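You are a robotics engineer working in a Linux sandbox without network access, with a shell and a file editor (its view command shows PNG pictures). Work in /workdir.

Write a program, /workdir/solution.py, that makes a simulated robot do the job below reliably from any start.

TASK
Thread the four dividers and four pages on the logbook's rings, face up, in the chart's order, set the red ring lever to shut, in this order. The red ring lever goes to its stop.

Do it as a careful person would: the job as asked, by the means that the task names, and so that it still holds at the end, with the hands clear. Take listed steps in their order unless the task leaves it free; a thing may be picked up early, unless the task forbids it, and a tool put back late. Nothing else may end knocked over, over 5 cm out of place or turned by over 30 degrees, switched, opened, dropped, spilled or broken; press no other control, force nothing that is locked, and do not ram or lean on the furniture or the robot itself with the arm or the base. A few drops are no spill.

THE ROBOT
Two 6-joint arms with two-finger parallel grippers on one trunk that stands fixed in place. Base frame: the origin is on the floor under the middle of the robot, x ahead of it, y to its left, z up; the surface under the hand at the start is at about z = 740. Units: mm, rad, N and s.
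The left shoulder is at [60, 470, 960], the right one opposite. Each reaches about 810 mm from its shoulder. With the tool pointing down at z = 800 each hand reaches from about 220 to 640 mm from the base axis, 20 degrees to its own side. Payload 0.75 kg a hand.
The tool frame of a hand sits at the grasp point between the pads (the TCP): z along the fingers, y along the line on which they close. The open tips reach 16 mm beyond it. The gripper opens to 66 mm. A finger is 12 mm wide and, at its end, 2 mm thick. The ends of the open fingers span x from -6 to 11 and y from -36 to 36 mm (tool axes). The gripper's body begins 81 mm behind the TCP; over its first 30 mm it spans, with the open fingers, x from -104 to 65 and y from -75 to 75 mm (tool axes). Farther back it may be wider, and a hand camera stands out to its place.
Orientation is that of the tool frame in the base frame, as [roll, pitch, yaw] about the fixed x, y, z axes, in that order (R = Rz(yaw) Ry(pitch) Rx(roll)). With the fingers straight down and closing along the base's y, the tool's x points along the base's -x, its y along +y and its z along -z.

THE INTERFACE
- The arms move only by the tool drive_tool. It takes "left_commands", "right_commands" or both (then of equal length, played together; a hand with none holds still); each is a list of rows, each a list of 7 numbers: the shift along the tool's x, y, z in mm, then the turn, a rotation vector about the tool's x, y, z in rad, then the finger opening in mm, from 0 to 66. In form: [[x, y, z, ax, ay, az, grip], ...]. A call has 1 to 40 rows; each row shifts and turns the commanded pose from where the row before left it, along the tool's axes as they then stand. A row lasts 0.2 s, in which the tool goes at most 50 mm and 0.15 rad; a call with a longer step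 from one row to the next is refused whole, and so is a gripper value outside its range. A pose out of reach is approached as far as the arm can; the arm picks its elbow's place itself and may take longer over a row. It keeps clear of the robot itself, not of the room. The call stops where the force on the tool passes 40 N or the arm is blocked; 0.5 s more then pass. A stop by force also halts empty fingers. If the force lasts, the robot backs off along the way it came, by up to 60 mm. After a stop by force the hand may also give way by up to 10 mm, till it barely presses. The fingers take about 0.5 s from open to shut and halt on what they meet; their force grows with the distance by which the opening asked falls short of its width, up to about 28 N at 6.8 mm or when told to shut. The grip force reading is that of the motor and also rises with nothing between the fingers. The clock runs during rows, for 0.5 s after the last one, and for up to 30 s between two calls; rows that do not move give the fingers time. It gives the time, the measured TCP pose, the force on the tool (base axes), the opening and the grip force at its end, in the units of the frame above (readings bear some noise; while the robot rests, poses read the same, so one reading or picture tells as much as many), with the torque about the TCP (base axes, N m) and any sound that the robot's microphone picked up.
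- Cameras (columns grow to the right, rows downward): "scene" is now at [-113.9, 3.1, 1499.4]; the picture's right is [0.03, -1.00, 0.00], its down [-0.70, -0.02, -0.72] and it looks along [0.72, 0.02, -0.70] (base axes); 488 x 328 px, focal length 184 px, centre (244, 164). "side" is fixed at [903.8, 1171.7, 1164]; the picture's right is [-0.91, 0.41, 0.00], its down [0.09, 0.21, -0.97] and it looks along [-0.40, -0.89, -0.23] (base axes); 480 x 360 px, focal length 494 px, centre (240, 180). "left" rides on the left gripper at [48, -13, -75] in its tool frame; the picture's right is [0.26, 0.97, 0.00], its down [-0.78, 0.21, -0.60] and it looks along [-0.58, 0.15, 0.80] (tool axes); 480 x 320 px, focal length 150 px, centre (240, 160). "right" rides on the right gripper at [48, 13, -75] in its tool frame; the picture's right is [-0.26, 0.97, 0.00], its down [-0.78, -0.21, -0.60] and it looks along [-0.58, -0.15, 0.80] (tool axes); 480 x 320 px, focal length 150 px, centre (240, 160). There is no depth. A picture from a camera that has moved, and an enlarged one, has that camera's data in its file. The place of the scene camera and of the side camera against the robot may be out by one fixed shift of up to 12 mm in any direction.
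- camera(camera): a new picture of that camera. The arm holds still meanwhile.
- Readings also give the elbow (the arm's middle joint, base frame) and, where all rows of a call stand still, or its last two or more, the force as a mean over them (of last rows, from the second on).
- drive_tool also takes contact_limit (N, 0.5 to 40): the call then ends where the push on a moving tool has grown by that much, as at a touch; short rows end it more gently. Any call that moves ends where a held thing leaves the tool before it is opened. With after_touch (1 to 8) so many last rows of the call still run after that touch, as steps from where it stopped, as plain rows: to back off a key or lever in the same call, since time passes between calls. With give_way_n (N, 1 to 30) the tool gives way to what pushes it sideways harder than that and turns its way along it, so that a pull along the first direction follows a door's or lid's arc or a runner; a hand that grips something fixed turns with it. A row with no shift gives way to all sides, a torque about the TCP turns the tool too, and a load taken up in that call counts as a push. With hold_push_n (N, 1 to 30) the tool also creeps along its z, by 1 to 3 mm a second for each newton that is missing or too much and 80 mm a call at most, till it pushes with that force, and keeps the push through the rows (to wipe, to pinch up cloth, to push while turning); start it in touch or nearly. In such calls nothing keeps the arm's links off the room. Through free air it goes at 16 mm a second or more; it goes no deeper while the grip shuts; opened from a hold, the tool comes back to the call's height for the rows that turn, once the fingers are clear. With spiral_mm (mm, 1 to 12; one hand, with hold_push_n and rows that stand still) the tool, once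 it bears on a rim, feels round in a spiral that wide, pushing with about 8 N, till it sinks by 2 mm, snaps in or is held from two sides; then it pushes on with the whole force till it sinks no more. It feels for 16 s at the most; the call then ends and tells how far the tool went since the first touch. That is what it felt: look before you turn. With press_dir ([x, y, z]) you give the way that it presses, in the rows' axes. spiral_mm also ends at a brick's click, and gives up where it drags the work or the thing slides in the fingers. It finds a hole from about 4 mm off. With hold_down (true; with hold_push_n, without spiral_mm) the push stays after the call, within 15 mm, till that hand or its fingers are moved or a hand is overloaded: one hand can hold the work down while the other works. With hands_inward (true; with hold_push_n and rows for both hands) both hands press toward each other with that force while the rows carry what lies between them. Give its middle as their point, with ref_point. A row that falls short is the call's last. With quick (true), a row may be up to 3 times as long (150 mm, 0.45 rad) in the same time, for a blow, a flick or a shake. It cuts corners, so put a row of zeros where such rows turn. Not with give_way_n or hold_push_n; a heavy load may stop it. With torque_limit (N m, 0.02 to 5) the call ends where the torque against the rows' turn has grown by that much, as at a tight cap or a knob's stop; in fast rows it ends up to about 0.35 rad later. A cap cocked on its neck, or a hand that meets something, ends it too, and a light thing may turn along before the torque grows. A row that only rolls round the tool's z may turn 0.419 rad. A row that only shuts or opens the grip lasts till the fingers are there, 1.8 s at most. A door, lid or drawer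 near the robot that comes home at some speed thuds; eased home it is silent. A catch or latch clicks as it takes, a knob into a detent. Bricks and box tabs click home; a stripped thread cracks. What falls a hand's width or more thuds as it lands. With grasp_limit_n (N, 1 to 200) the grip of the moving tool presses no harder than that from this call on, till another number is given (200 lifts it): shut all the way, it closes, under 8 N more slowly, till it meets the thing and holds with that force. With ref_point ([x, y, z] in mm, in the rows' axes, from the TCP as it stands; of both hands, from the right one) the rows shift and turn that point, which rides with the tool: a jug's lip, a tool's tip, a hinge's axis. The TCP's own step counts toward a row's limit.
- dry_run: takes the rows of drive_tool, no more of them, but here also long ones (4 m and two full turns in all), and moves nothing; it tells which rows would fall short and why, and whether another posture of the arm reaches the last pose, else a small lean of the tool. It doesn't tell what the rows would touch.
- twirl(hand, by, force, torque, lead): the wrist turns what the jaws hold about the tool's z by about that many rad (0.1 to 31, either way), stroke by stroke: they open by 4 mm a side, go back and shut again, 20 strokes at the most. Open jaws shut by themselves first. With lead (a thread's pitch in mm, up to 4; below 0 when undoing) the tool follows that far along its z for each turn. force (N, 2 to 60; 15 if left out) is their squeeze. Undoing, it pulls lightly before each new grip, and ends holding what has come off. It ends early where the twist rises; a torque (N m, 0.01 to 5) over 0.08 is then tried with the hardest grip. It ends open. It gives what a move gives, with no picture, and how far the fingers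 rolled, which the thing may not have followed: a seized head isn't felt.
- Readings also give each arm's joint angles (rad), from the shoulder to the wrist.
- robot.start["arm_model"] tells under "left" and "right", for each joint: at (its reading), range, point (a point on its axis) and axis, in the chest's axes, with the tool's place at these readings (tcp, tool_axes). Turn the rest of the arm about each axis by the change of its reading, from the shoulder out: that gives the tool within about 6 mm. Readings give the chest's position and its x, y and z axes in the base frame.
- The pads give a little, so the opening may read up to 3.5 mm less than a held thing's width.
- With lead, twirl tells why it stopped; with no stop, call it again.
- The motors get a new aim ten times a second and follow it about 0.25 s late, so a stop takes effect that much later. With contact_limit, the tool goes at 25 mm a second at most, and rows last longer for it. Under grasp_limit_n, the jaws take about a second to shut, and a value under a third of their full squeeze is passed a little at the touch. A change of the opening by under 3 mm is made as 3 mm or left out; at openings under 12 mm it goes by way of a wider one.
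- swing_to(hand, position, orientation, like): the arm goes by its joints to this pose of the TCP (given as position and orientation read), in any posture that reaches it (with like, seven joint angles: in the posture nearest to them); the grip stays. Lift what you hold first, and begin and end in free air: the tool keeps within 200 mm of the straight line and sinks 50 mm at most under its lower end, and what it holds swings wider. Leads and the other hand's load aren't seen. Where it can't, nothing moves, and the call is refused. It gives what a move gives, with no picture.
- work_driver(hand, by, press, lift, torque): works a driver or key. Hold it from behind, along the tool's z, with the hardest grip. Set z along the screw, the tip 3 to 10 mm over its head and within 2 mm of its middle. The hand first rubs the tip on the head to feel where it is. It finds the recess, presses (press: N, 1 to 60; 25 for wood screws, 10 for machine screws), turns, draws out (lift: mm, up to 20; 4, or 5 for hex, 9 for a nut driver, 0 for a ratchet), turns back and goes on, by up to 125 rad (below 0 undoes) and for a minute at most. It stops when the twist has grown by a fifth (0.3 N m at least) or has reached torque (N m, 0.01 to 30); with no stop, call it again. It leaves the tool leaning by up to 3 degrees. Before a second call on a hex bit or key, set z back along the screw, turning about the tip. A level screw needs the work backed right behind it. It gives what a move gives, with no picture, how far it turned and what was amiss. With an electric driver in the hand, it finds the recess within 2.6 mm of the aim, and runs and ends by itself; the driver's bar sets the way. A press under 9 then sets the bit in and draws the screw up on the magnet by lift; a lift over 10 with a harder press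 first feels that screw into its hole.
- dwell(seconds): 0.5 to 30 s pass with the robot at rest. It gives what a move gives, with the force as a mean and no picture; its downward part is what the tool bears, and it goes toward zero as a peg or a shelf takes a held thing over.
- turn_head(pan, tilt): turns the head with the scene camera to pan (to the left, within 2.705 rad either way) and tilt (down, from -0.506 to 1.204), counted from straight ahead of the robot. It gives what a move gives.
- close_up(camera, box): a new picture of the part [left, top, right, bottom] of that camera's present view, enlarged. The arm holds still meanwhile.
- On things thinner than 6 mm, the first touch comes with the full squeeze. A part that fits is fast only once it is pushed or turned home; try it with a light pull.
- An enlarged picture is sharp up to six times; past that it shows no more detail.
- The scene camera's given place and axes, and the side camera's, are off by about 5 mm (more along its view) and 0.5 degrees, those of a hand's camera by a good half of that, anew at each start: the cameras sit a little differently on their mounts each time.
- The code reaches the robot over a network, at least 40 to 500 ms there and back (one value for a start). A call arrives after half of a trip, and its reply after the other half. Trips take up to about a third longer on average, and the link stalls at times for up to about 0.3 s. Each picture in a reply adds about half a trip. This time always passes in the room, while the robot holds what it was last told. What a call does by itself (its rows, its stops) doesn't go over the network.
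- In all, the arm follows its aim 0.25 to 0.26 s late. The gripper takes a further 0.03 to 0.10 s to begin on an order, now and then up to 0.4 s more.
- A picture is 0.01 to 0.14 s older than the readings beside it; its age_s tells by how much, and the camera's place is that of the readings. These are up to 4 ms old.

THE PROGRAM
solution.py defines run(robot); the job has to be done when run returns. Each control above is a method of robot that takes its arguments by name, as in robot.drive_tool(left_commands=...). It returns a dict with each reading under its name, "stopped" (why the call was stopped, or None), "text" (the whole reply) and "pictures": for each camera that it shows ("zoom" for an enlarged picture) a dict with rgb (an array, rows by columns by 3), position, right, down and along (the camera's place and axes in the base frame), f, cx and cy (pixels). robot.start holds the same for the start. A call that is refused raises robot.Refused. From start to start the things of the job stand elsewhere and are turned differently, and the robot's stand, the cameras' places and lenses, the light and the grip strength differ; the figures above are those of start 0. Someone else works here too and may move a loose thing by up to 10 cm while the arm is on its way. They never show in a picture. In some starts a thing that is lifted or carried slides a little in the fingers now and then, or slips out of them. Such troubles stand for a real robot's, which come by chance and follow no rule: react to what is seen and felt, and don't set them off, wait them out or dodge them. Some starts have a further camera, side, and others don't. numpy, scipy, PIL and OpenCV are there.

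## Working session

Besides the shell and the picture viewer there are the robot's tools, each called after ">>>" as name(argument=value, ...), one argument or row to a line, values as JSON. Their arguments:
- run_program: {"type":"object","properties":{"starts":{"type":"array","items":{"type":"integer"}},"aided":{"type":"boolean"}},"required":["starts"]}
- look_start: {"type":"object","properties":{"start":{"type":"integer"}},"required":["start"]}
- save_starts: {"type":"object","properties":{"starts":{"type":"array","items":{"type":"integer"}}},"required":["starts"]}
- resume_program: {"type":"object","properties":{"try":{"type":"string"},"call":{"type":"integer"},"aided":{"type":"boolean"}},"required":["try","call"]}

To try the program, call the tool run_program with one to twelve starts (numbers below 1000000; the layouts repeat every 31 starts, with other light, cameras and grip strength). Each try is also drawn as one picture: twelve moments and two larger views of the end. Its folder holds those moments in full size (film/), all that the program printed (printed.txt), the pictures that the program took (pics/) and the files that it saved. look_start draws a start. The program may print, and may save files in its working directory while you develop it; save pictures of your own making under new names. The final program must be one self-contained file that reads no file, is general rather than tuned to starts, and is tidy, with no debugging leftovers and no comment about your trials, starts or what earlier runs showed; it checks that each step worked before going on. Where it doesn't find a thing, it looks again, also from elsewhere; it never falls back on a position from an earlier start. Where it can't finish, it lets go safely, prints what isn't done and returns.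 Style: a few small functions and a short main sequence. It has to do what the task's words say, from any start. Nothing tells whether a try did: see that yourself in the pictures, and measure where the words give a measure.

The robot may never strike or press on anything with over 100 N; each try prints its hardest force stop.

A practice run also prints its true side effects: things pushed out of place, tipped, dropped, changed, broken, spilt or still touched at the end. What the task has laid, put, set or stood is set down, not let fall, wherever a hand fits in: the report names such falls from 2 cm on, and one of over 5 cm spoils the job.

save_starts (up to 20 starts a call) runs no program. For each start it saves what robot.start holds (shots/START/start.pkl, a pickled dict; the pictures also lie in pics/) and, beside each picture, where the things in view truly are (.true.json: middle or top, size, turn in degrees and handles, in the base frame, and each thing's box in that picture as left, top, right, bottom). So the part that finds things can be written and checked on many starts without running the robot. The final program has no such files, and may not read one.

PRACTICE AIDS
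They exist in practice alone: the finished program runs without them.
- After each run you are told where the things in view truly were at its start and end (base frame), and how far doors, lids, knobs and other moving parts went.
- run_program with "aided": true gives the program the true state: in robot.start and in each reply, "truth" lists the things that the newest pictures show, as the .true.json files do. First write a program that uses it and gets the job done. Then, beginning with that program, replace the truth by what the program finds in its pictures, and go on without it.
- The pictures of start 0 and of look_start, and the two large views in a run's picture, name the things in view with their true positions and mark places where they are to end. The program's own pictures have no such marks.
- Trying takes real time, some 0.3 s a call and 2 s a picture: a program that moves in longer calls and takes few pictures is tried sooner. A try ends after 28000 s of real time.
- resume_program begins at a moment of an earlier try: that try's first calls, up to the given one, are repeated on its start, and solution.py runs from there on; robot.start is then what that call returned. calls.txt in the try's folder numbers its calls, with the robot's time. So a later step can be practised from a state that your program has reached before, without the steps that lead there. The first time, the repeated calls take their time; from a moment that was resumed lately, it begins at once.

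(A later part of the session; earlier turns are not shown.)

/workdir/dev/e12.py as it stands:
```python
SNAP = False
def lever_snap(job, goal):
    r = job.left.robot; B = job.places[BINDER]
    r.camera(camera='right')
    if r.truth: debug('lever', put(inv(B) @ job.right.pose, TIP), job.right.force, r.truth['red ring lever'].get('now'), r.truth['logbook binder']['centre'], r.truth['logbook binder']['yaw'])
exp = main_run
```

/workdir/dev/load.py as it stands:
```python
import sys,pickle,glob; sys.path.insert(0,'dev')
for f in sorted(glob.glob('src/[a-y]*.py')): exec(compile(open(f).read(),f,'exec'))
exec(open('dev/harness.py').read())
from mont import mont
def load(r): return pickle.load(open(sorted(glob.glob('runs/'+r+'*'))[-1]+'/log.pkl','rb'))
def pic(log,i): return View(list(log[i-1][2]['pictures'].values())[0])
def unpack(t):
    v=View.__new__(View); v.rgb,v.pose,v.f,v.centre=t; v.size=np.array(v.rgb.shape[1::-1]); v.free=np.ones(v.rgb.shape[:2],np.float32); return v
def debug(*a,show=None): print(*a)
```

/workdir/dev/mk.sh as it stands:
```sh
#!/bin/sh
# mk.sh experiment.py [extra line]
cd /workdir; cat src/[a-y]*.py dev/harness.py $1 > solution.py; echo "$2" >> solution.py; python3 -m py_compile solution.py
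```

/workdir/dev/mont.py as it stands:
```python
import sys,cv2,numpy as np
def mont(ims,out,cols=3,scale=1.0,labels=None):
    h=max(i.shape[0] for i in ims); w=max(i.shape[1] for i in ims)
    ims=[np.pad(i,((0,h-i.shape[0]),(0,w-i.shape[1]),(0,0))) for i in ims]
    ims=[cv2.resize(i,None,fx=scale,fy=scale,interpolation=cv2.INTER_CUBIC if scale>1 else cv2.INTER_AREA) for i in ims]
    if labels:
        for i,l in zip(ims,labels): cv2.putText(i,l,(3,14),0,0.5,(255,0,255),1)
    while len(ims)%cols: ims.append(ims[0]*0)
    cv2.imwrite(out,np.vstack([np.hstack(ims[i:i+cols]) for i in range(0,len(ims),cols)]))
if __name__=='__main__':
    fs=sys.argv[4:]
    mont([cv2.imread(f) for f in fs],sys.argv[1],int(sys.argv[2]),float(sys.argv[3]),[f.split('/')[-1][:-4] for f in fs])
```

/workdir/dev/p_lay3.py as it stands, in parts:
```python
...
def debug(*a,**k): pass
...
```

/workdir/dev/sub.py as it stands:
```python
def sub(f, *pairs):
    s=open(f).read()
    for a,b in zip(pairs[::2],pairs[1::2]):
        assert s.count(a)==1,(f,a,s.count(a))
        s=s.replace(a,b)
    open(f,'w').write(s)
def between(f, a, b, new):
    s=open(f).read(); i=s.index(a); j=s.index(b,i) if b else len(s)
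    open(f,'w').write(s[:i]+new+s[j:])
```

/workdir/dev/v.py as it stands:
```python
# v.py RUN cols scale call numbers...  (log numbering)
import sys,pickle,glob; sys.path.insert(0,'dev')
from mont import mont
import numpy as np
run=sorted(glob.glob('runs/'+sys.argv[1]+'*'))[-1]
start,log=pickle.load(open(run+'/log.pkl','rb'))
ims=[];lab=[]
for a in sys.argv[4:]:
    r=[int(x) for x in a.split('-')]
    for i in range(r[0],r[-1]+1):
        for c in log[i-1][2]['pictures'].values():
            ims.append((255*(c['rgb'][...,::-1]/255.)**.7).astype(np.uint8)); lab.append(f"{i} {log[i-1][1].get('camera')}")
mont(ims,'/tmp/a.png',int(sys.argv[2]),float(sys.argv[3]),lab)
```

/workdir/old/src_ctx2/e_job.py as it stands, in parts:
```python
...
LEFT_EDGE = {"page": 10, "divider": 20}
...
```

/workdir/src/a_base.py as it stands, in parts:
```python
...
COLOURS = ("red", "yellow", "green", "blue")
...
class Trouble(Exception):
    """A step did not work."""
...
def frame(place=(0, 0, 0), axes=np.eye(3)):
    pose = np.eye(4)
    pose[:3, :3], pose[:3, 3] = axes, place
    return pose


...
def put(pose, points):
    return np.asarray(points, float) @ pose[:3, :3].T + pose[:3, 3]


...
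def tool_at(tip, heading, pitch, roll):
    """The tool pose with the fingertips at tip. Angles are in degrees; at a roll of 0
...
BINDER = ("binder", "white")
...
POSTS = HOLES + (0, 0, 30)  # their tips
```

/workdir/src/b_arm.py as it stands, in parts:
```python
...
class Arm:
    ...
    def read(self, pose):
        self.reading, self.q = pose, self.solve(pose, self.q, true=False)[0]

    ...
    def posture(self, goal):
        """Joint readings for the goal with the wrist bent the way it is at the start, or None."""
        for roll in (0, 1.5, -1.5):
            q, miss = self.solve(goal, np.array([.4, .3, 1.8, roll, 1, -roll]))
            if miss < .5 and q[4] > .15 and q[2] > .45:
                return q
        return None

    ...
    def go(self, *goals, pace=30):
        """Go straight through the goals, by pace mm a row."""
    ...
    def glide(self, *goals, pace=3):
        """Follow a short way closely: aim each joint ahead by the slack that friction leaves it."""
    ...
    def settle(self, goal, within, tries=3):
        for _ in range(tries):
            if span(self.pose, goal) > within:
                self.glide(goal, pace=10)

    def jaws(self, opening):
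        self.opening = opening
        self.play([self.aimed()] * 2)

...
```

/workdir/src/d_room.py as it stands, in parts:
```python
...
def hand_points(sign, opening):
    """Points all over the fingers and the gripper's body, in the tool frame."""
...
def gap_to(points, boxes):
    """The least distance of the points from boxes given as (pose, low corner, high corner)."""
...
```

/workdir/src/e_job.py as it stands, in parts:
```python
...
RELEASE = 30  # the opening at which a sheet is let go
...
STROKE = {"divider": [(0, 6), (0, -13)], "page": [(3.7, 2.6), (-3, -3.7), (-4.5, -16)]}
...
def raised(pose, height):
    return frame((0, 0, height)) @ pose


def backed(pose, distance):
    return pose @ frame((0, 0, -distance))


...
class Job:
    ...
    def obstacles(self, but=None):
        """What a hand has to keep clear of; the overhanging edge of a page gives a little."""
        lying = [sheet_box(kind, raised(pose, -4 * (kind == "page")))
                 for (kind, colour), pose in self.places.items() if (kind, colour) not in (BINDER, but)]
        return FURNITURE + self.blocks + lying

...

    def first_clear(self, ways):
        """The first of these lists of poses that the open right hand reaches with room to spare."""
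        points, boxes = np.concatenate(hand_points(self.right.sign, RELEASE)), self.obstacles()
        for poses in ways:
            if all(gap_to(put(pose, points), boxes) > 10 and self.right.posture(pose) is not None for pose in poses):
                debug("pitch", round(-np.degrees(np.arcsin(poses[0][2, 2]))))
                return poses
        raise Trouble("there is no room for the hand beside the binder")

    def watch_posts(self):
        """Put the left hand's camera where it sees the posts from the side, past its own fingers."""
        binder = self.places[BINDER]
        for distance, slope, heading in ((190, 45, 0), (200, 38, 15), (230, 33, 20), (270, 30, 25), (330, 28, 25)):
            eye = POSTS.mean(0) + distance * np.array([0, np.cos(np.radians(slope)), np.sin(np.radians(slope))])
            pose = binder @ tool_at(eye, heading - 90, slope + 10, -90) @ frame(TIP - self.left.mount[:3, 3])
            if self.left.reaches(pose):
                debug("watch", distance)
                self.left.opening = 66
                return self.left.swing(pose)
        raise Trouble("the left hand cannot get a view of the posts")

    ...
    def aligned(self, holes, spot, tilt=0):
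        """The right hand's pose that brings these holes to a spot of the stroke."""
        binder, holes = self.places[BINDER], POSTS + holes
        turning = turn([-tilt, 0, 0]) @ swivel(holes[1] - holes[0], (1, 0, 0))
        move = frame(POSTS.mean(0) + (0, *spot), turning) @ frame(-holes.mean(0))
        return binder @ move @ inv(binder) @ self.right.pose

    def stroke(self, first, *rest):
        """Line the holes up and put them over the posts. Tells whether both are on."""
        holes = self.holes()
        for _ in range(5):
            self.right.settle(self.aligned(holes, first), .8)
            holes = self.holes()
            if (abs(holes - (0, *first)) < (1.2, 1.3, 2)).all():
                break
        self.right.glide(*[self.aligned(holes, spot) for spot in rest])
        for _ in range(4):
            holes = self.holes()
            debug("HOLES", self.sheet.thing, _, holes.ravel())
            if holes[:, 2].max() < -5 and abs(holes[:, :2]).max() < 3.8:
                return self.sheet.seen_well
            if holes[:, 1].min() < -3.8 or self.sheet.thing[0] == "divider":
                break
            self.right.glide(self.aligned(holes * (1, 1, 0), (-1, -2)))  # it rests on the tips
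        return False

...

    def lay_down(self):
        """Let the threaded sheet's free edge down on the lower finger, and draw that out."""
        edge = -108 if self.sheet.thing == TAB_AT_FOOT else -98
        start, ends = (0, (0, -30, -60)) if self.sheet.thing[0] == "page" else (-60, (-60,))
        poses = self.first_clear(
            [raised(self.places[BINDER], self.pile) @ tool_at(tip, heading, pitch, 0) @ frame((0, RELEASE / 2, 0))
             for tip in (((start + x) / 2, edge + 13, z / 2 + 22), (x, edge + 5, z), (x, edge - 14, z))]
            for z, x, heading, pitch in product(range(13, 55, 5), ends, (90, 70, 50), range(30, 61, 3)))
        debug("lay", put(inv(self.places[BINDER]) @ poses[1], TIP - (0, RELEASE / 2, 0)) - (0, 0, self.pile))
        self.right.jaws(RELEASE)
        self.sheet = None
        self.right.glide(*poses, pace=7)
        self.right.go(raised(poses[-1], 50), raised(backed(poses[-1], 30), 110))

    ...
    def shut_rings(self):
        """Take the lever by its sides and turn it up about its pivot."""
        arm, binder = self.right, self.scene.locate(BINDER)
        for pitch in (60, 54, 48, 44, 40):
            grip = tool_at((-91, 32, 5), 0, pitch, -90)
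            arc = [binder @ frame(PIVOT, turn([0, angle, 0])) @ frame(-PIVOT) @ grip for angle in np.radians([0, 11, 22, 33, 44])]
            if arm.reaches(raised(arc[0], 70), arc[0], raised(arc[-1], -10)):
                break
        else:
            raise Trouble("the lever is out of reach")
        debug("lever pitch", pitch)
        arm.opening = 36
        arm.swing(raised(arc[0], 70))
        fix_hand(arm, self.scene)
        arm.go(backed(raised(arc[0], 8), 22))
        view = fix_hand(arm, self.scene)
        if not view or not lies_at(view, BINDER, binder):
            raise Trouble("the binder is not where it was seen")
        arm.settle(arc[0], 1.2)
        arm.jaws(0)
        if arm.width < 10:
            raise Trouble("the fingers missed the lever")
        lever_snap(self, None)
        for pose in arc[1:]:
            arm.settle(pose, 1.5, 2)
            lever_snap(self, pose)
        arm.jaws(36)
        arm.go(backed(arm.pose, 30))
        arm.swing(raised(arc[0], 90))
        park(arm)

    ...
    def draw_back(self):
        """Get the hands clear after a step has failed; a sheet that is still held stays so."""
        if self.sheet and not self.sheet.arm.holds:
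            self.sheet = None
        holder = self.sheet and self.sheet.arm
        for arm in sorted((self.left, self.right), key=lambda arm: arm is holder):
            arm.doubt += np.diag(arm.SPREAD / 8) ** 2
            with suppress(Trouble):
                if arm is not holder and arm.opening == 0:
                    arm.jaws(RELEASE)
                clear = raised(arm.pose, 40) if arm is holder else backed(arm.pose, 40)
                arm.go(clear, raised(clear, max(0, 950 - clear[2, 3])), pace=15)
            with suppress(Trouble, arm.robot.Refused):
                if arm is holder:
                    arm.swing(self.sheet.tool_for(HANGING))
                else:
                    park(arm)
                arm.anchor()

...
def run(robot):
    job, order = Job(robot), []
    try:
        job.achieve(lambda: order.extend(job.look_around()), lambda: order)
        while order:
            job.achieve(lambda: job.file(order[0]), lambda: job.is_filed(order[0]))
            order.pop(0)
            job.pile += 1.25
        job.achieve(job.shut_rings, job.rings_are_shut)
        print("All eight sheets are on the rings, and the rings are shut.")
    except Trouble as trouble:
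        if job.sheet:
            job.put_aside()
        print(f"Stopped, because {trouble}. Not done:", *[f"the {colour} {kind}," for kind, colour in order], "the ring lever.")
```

View /tmp/a.png

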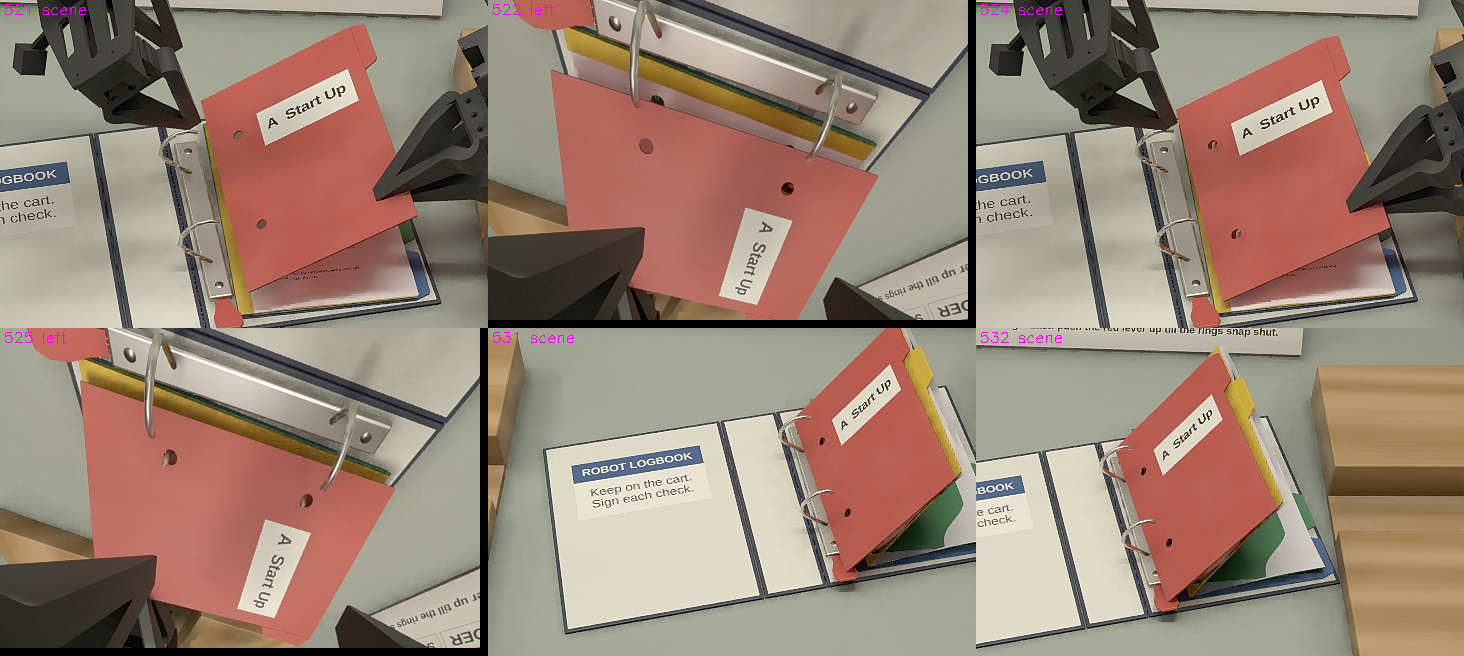

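```bash
cd /workdir && sed -n 522,530p runs/032_start18/calls.txt | cut -c1-160; python3 - <<'E'
exec(open('dev/load.py').read())
s,log=load('032_start18')
rows=log[526][1]['right_commands']; print(len(rows)); print(np.array(rows)*[1,1,1,57,57,57,1])
for i in (523,526,527,528): print(log[i-1][2]['right_force'])
open('dev/e14.py','w').write(f'''
ROWS={rows!r}
def exp(robot):
    def show(i,r):
        T=robot.truth
        print(i,r['right_position'],r['right_force'],*[(T[c+' divider']['centre'],T[c+' divider']['tilt']) for c in COLOURS[:3]],T['cameras page']['centre'])
    for i,row in enumerate([[0]*6+[30]]+ROWS):
        r=robot.drive_tool(right_commands=[row]); show(i,r)
        robot.close_up(**{log[524][1]!r})
''')
E
sh dev/mk.sh dev/e14.py
```

```text
522 935.3 s close_up
523 939.4 s drive_tool
524 939.6 s close_up
525 940.1 s close_up
526 942.9 s drive_tool
527 946.5 s drive_tool
528 948.3 s drive_tool
529 951.9 s drive_tool
530 954.8 s drive_tool
14
[[  0.    6.9  -3.5   2.6  -0.3  -1.2  30. ]
 [  0.9  -2.6  -0.2   2.2   0.1  -0.   30. ]
 [  0.6  -2.5  -0.4   2.2   0.   -0.1  30. ]
 [  0.3  -2.4  -0.6   2.2  -0.1  -0.1  30. ]
 [ -0.   -2.4  -0.9   2.2  -0.2  -0.2  30. ]
 [  3.8 -22.8   9.1  -0.2   0.6   2.4  30. ]
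 [  0.4  -5.4   1.4  -0.    0.   -0.   30. ]
 [  0.5  -5.4   1.4  -0.    0.   -0.   30. ]
 [ -4.   10.1 -16.7  -0.1  -0.7  -2.1  30. ]
 [  0.7  -4.2  -4.7   0.    0.    0.   30. ]
 [  0.8  -4.1  -4.7  -0.    0.    0.   30. ]
 [  0.    0.    0.   -0.   -0.    0.   30. ]
 [  0.    0.    0.   -0.   -0.    0.   30. ]
 [  1.1  -3.5   7.4  -0.    0.4   0.6  30. ]]
[-1.7, -1.4, 2.6]
[-3.3, -1.3, 1.4]
[-0.9, 0.3, 9.2]
[-1.1, 0.6, -3.1]
```

>>> resume_program(
  try="032_start18",
  call=526,
  aided=true,
)

```text
start 18: the program ran to its end; ended at 965 s after 30 calls; force stops 0; side effects: log divider is still touched; log page is still touched; picture: runs/033_start18/film.png
truly, at the start (base frame, mm): blue divider middle [562.0, 288.0, 786.0], turned -90.0 degrees; shut down page middle [380.0, -254.0, 762.0], its own corners [[294.0, -204.0, 761.0], [294.0, -312.0, 762.0], [465.0, -312.0, 762.0], [465.0, -204.0, 762.0]], 100% lying open; green divider middle [561.0, -400.0, 786.0], turned -91.0 degrees; cameras page middle [380.0, 436.0, 762.0], its own corners [[295.0, 486.0, 761.0], [295.0, 378.0, 761.0], [466.0, 378.0, 762.0], [466.0, 486.0, 762.0]], 100% lying open; yellow divider middle [553.0, 440.0, 786.0], turned -89.0 degrees; batteries page middle [380.0, -388.0, 762.0], its own corners [[294.0, -338.0, 761.0], [294.0, -446.0, 761.0], [465.0, -446.0, 762.0], [465.0, -338.0, 762.0]], 100% lying open; red divider middle [568.0, -250.0, 786.0], turned -90.0 degrees; start up page middle [380.0, 302.0, 762.0], its own corners [[295.0, 352.0, 761.0], [295.0, 244.0, 761.0], [466.0, 244.0, 762.0], [466.0, 352.0, 762.0]], 100% lying open; logbook binder middle [503.0, -70.0, 756.0], turned -79.0 degrees; red ring lever middle [406.0, -24.0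, 751.0], turned to 45.0 degrees (shut 0.0, open 45.0); logbook front cover middle [464.0, 132.0, 741.0], turned to -0.0 degrees (shut 90.0, open 0.0); logbook ring bow middle [488.0, 6.0, 774.0], turned to 45.0 degrees (shut 0.0, open 45.0); logbook spine middle [484.0, 31.0, 741.0], turned to -0.0 degrees (shut 90.0, open 0.0)
truly, at the end (base frame, mm): blue divider middle [505.0, -94.0, 744.0], turned -80.0 degrees; shut down page middle [509.0, -90.0, 746.0], its own corners [[414.0, -60.0, 745.0], [439.0, -166.0, 747.0], [605.0, -127.0, 749.0], [581.0, -22.0, 749.0]], 100% lying open; green divider middle [509.0, -94.0, 749.0], turned -76.0 degrees; cameras page middle [506.0, -86.0, 773.0], its own corners [[413.0, -57.0, 755.0], [436.0, -156.0, 771.0], [599.0, -119.0, 802.0], [579.0, -24.0, 754.0]], 100% lying open; yellow divider middle [506.0, -87.0, 779.0], turned -76.0 degrees; batteries page middle [505.0, -82.0, 778.0], its own corners [[412.0, -56.0, 754.0], [431.0, -150.0, 804.0], [598.0, -115.0, 808.0], [580.0, -23.0, 755.0]], 100% lying open; red divider middle [505.0, -87.0, 786.0], turned -79.0 degrees; start up page middle [380.0, 302.0, 762.0], its own corners [[295.0, 352.0, 761.0], [295.0, 244.0, 761.0], [466.0, 244.0, 762.0], [466.0, 352.0, 762.0]], 100% lying open; logbook binder middle [505.0, -81.0, 756.0], turned -77.0 degrees; red ring lever middle [407.0, -37.0, 751.0], turned to 45.0 degrees (shut 0.0, open 45.0); logbook ring bow middle [489.0, -6.0, 774.0], turned to 45.0 degrees (shut 0.0, open 45.0); logbook spine middle [483.0, 20.0, 741.0], turned to -0.0 degrees (shut 90.0, open 0.0); logbook front cover middle [461.0, 119.0, 742.0], turned to -0.0 degrees (shut 90.0, open 0.0); filing chart middle [801.0, 18.0, 873.0], turned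 -93.0 degrees
truly, parts that move: red ring lever turns from 0 (shut) to 45 (open) degrees: 45 at the start, 45 to 45 on the way, 45 at the end; logbook front cover turns from 90 (shut) to 0 (open) degrees: -0 at the start, -0 to -0 on the way, -0 at the end; logbook ring bow turns from 0 (shut) to 45 (open) degrees: 45 at the start, 45 to 45 on the way, 45 at the end; logbook spine turns from 90 (shut) to 0 (open) degrees: -0 at the start, -0 to -0 on the way, -0 at the end; hole punch lever turns from 0 (shut) to 16 (open) degrees: -0 at the start, -0 to -0 on the way, -0 at the end
0 [444.6, -115.5, 800.0] [-3.2, -1.7, 1.8] ([506.0, -73.0, 774.0], 23) ([504.0, -76.0, 751.0], 5) ([506.0, -77.0, 747.0], 1) [505.0, -73.0, 750.0]
1 [442.1, -118.5, 790.6] [6.1, 2.1, -5.0] ([505.0, -73.0, 768.0], 18) ([505.0, -76.0, 751.0], 5) ([506.0, -77.0, 747.0], 1) [505.0, -74.0, 750.0]
2 [439.9, -120.7, 787.6] [2.5, 1.3, -5.0] ([504.0, -74.0, 767.0], 16) ([505.0, -76.0, 751.0], 5) ([506.0, -77.0, 747.0], 1) [505.0, -74.0, 750.0]
3 [441.6, -121.9, 787.5] [5.6, 2.9, -4.1] ([504.0, -74.0, 766.0], 16) ([505.0, -76.0, 751.0], 5) ([506.0, -76.0, 747.0], 1) [506.0, -73.0, 750.0]
4 [441.2, -124.0, 786.4] [6.5, 2.2, -4.7] ([504.0, -75.0, 765.0], 15) ([505.0, -76.0, 751.0], 5) ([506.0, -77.0, 747.0], 1) [506.0, -74.0, 750.0]
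5 [442.3, -125.8, 785.1] [7.4, 2.1, -4.4] ([504.0, -75.0, 765.0], 14) ([505.0, -76.0, 751.0], 5) ([506.0, -76.0, 747.0], 1) [506.0, -73.0, 750.0]
6 [445.6, -129.0, 782.5] [0.1, 0.1, 1.6] ([504.0, -74.0, 761.0], 11) ([506.0, -75.0, 751.0], 5) ([507.0, -76.0, 747.0], 1) [506.0, -73.0, 750.0]
7 [446.5, -132.3, 777.4] [2.0, 0.5, 1.7] ([504.0, -74.0, 758.0], 8) ([506.0, -75.0, 751.0], 5) ([507.0, -76.0, 747.0], 1) [506.0, -73.0, 750.0]
8 [446.8, -134.5, 773.8] [1.4, -0.3, 1.7] ([505.0, -75.0, 755.0], 4) ([506.0, -75.0, 751.0], 5) ([507.0, -76.0, 747.0], 1) [506.0, -74.0, 749.0]
9 [448.8, -135.9, 784.8] [3.9, 5.8, 4.2] ([502.0, -77.0, 781.0], 24) ([504.0, -77.0, 775.0], 28) ([506.0, -83.0, 749.0], 4) [503.0, -75.0, 769.0]
10 [450.4, -140.4, 787.9] [4.5, 6.7, 4.5] ([504.0, -82.0, 783.0], 26) ([505.0, -81.0, 777.0], 30) ([507.0, -88.0, 749.0], 4) [505.0, -80.0, 771.0]
11 [452.3, -145.5, 789.7] [4.4, 6.4, 5.6] ([505.0, -87.0, 784.0], 27) ([506.0, -86.0, 778.0], 31) ([509.0, -93.0, 749.0], 4) [506.0, -85.0, 772.0]
12 [452.2, -145.8, 790.8] [2.2, 5.3, 6.3] ([505.0, -87.0, 785.0], 27) ([506.0, -86.0, 779.0], 31) ([509.0, -93.0, 749.0], 4) [506.0, -85.0, 772.0]
13 [452.2, -146.0, 791.1] [3.0, 5.8, 7.6] ([505.0, -87.0, 785.0], 27) ([506.0, -86.0, 779.0], 32) ([509.0, -94.0, 749.0], 4) [506.0, -85.0, 772.0]
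14 [452.3, -145.9, 791.1] [-2.5, 0.4, 10.7] ([505.0, -87.0, 786.0], 28) ([506.0, -87.0, 779.0], 32) ([509.0, -94.0, 749.0], 4) [506.0, -86.0, 773.0]
```

```bash
cd /workdir && python3 dev/v.py 033_start18 3 1.1 2 10 14 16 18 20
```

```text
(no output)
```

View /tmp/a.png

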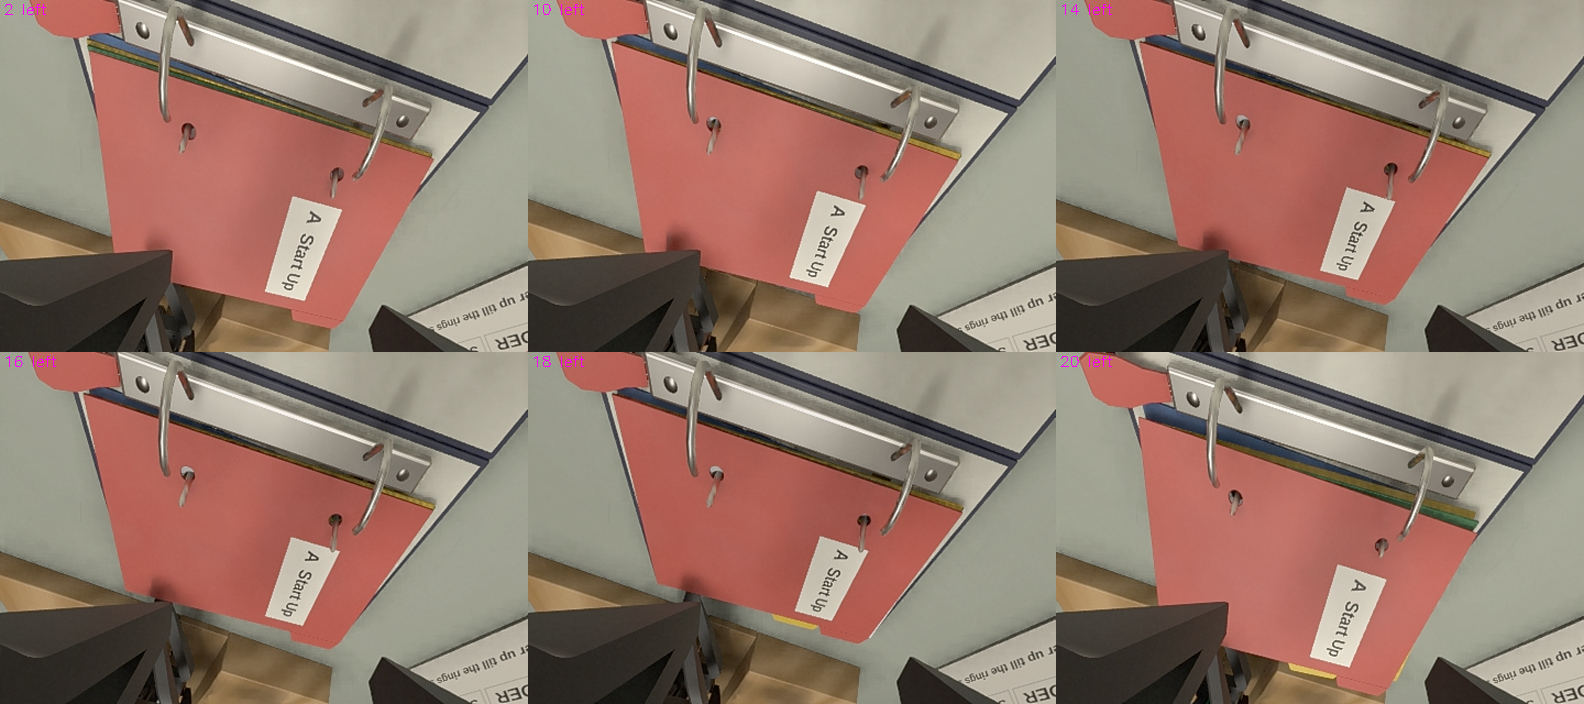

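```bash
cd /workdir && for r in runs/032*; do echo -n "$r: "; grep "HOLES ('div" $r/dbg.txt | sed 's/.*\[//; s/\]//' | awk '{printf "%.1f/%.1f  ", $3, $6}'; echo -n " p "; grep -B0 " pitch" $r/dbg.txt | awk 'NR%4==1{printf "%s ", $3}'; echo; done; for r in runs/032*; do echo -n "$r: "; grep "HOLES ('page" $r/dbg.txt | awk '{printf "%s%s ", substr($4,2,1), $5}';  echo -n " | looks: "; grep -c " holes " $r/dbg.txt; done; grep " holes\|HOLES" runs/032_start18/dbg.txt | sed -n '/^194/,/^224/p;/^331/,/^363/p'
```

```text
runs/032_start17: -9.9/-9.6  -12.7/-11.7  -11.3/-10.6  -3.2/-0.9  -13.5/-13.4   p 31 32 34 32 36 29 28 31 pitch 
runs/032_start18: -12.1/-11.8  -12.1/-11.5  -11.4/-11.2  -6.5/-5.5   p 36 32 35 32 35 32 28 
runs/032_start20: -13.0/-12.7  -10.9/-10.5  -11.8/-12.3  -9.8/-9.5   p 28 23 28 24 28 29 28 25 pitch 
runs/032_start22: -11.5/-10.4  -11.1/-9.7  -8.4/-6.8  -12.6/-12.0   p 36 32 35 32 36 34 26 32 pitch 
runs/032_start24: -5.8/-3.4  -14.0/-14.6  -11.7/-10.0  -12.9/-13.7  -10.7/-11.7   p 28 32 28 31 28 34 27 31 pitch 
runs/032_start27: -11.2/-10.5  -12.0/-11.6  -10.5/-10.4  -12.1/-12.2   p 27 32 27 32 28 34 28 29 pitch 
runs/032_start43: -11.3/-10.6  -12.5/-12.9  -12.5/-12.5  -1.4/1.2  -13.2/-13.2   p 35 31 36 32 36 34 27 32 pitch 
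runs/032_start9: -11.1/-10.8  -11.8/-11.4  -11.8/-11.8  -12.8/-12.2   p 26 31 26 32 28 32 28 25 pitch 
runs/032_start17: b0 b1 g0 g1 g2 y0 y1 r0 r1  | looks: 44
runs/032_start18: b0 b1 b2 g0 y0 y1 y2 y3 y0  | looks: 48
runs/032_start20: b0 g0 y0 y1 y2 y0 r0  | looks: 42
runs/032_start22: b0 b1 b2 b3 g0 y0 y1 y2 r0  | looks: 38
runs/032_start24: b0 b1 b2 g0 y0 r0  | looks: 51
runs/032_start27: b0 b1 b2 g0 g1 y0 y1 y2 r0 r1  | looks: 52
runs/032_start43: b0 g0 y0 r0  | looks: 39
runs/032_start9: b0 g0 y0 r0  | looks: 38
194 holes [-2.3 -4.  42.9 -2.6 -4.  42.4]
198 holes [ 3.4 -3.  16.2  3.6 -3.8 17.1]
203 holes [ 0.8 -1.1  5.5  1.2 -0.9  5.2]
208 holes [ 2.2 -2.4  5.1  2.5 -3.7  5.1]
213 holes [ 1.6 -2.7  6.1  1.8 -3.   5.7]
218 holes [-1.3  0.6  5.1 -0.8  0.9  5.2]
221 holes [-0.5  0.2  5.8 -0.2  0.3  5.8]
224 holes [ -1.6  -0.3 -12.1  -1.9   0.2 -11.5]
331 holes [-4.4 -4.  43.9 -4.6 -3.8 43.9]
335 holes [ 0.4 -1.4 17.5  0.1 -1.3 17.4]
340 holes [-2.1 -0.5  2.9 -1.8 -0.5  2. ]
345 holes [-1.6  1.6  4.2 -1.6  2.   4.2]
350 holes [-1.5 -0.   5.  -1.3 -0.   4.5]
355 holes [ 1.4  0.2  5.4  1.2 -0.3  6. ]
360 holes [ 0.9 -0.1  6.3  1.   0.2  5.7]
363 holes [ -0.5   0.5 -11.4  -0.8   0.5 -11.2]
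```

```bash
cd /workdir && python3 - <<'E'
exec(open('dev/sub.py').read())
between('src/e_job.py','    def first_clear(','    def watch_posts(','''    def room_at(self, pose):
        """How far the open right hand would be from anything but the binder."""
        return gap_to(put(pose, np.concatenate(hand_points(self.right.sign, RELEASE))), self.obstacles())

    def first_clear(self, ways):
        """The first of these lists of poses that the right hand reaches with room to spare."""
        for poses in ways:
            if all(self.room_at(pose) > 10 and self.right.posture(pose) is not None for pose in poses):
                debug("pitch", round(-np.degrees(np.arcsin(poses[0][2, 2]))))
                return poses
        raise Trouble("there is no room for the hand beside the binder")

''')
between('src/e_job.py','    def stroke(','    def lay_down(','''    def stroke(self, first, *rest, depth):
        """Line the holes up and put them over the posts. Tells whether both are on by that depth."""
        holes = self.holes()
        for _ in range(5):
            self.right.settle(self.aligned(holes, first), .8)
            holes = self.holes()
            if (abs(holes - (0, *first)) < (1.2, 1.3, 2)).all():
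                break
        way = [self.aligned(holes, spot) for spot in rest]
        for _ in range(4):
            self.right.glide(*way)
            holes = self.holes()
            debug("HOLES", self.sheet.thing, _, holes.ravel(), round(rest[-1][1], 1))
            if holes[:, 2].max() < -depth and abs(holes[:, :2]).max() < 3.8:
                return self.sheet.seen_well
            way = [self.aligned(holes * (1, 1, 0), (-1, -2))]  # draws on a page that rests on the tips
            if self.sheet.thing[0] == "divider" or holes[:, 1].min() < -3.8 or self.room_at(*way) < 5:
                break
        return False

    def thread(self):
        """Hold the sheet as flat as the room allows, and try the stroke from above."""
        sheet, spots, holes = self.sheet, STROKE[self.sheet.thing[0]], self.holes()
        low, = self.first_clear([self.aligned(holes, spots[-1], tilt)] for tilt in np.arange(-.25, .3, .025))
        above = frame(self.places[BINDER][:3, 1:3] @ np.subtract(spots[0], spots[-1])) @ raised(low, 12)
        self.right.go(raised(above, 20), pace=10)
        hanging_free, depths = (sheet.held, sheet.bend), [5] * 4
        if sheet.thing[0] == "divider":  # its stiff edge has to end just above the pile, not to drop on it
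            end = self.pile + 1 - LEFT_EDGE["divider"] * low[2, 2] - POSTS[0, 2]
            spots, depths = (spots[0], (0, end)), np.linspace(-end - 4, 5, 4)
        for depth in depths:
            self.right.glide(above, pace=5)
            sheet.held, sheet.bend = hanging_free
            if self.stroke(*spots, depth=depth):
                return
        raise Trouble("its holes do not go onto the posts")

''')
sub('src/e_job.py','job.pile += 1.25','job.pile += 1',
'tool_at((-91, 32, 5), 0, pitch, -90)','tool_at((-93.5, 32, 7), 0, pitch, -90)',
'arm.opening = 36','arm.opening = RELEASE','arm.jaws(36)\n        arm.go(backed(arm.pose, 30))','arm.jaws(RELEASE)\n        arm.glide(backed(arm.pose, 25), pace=6)')
E
sh dev/mk.sh dev/e12.py
```

```text
(no output)
```

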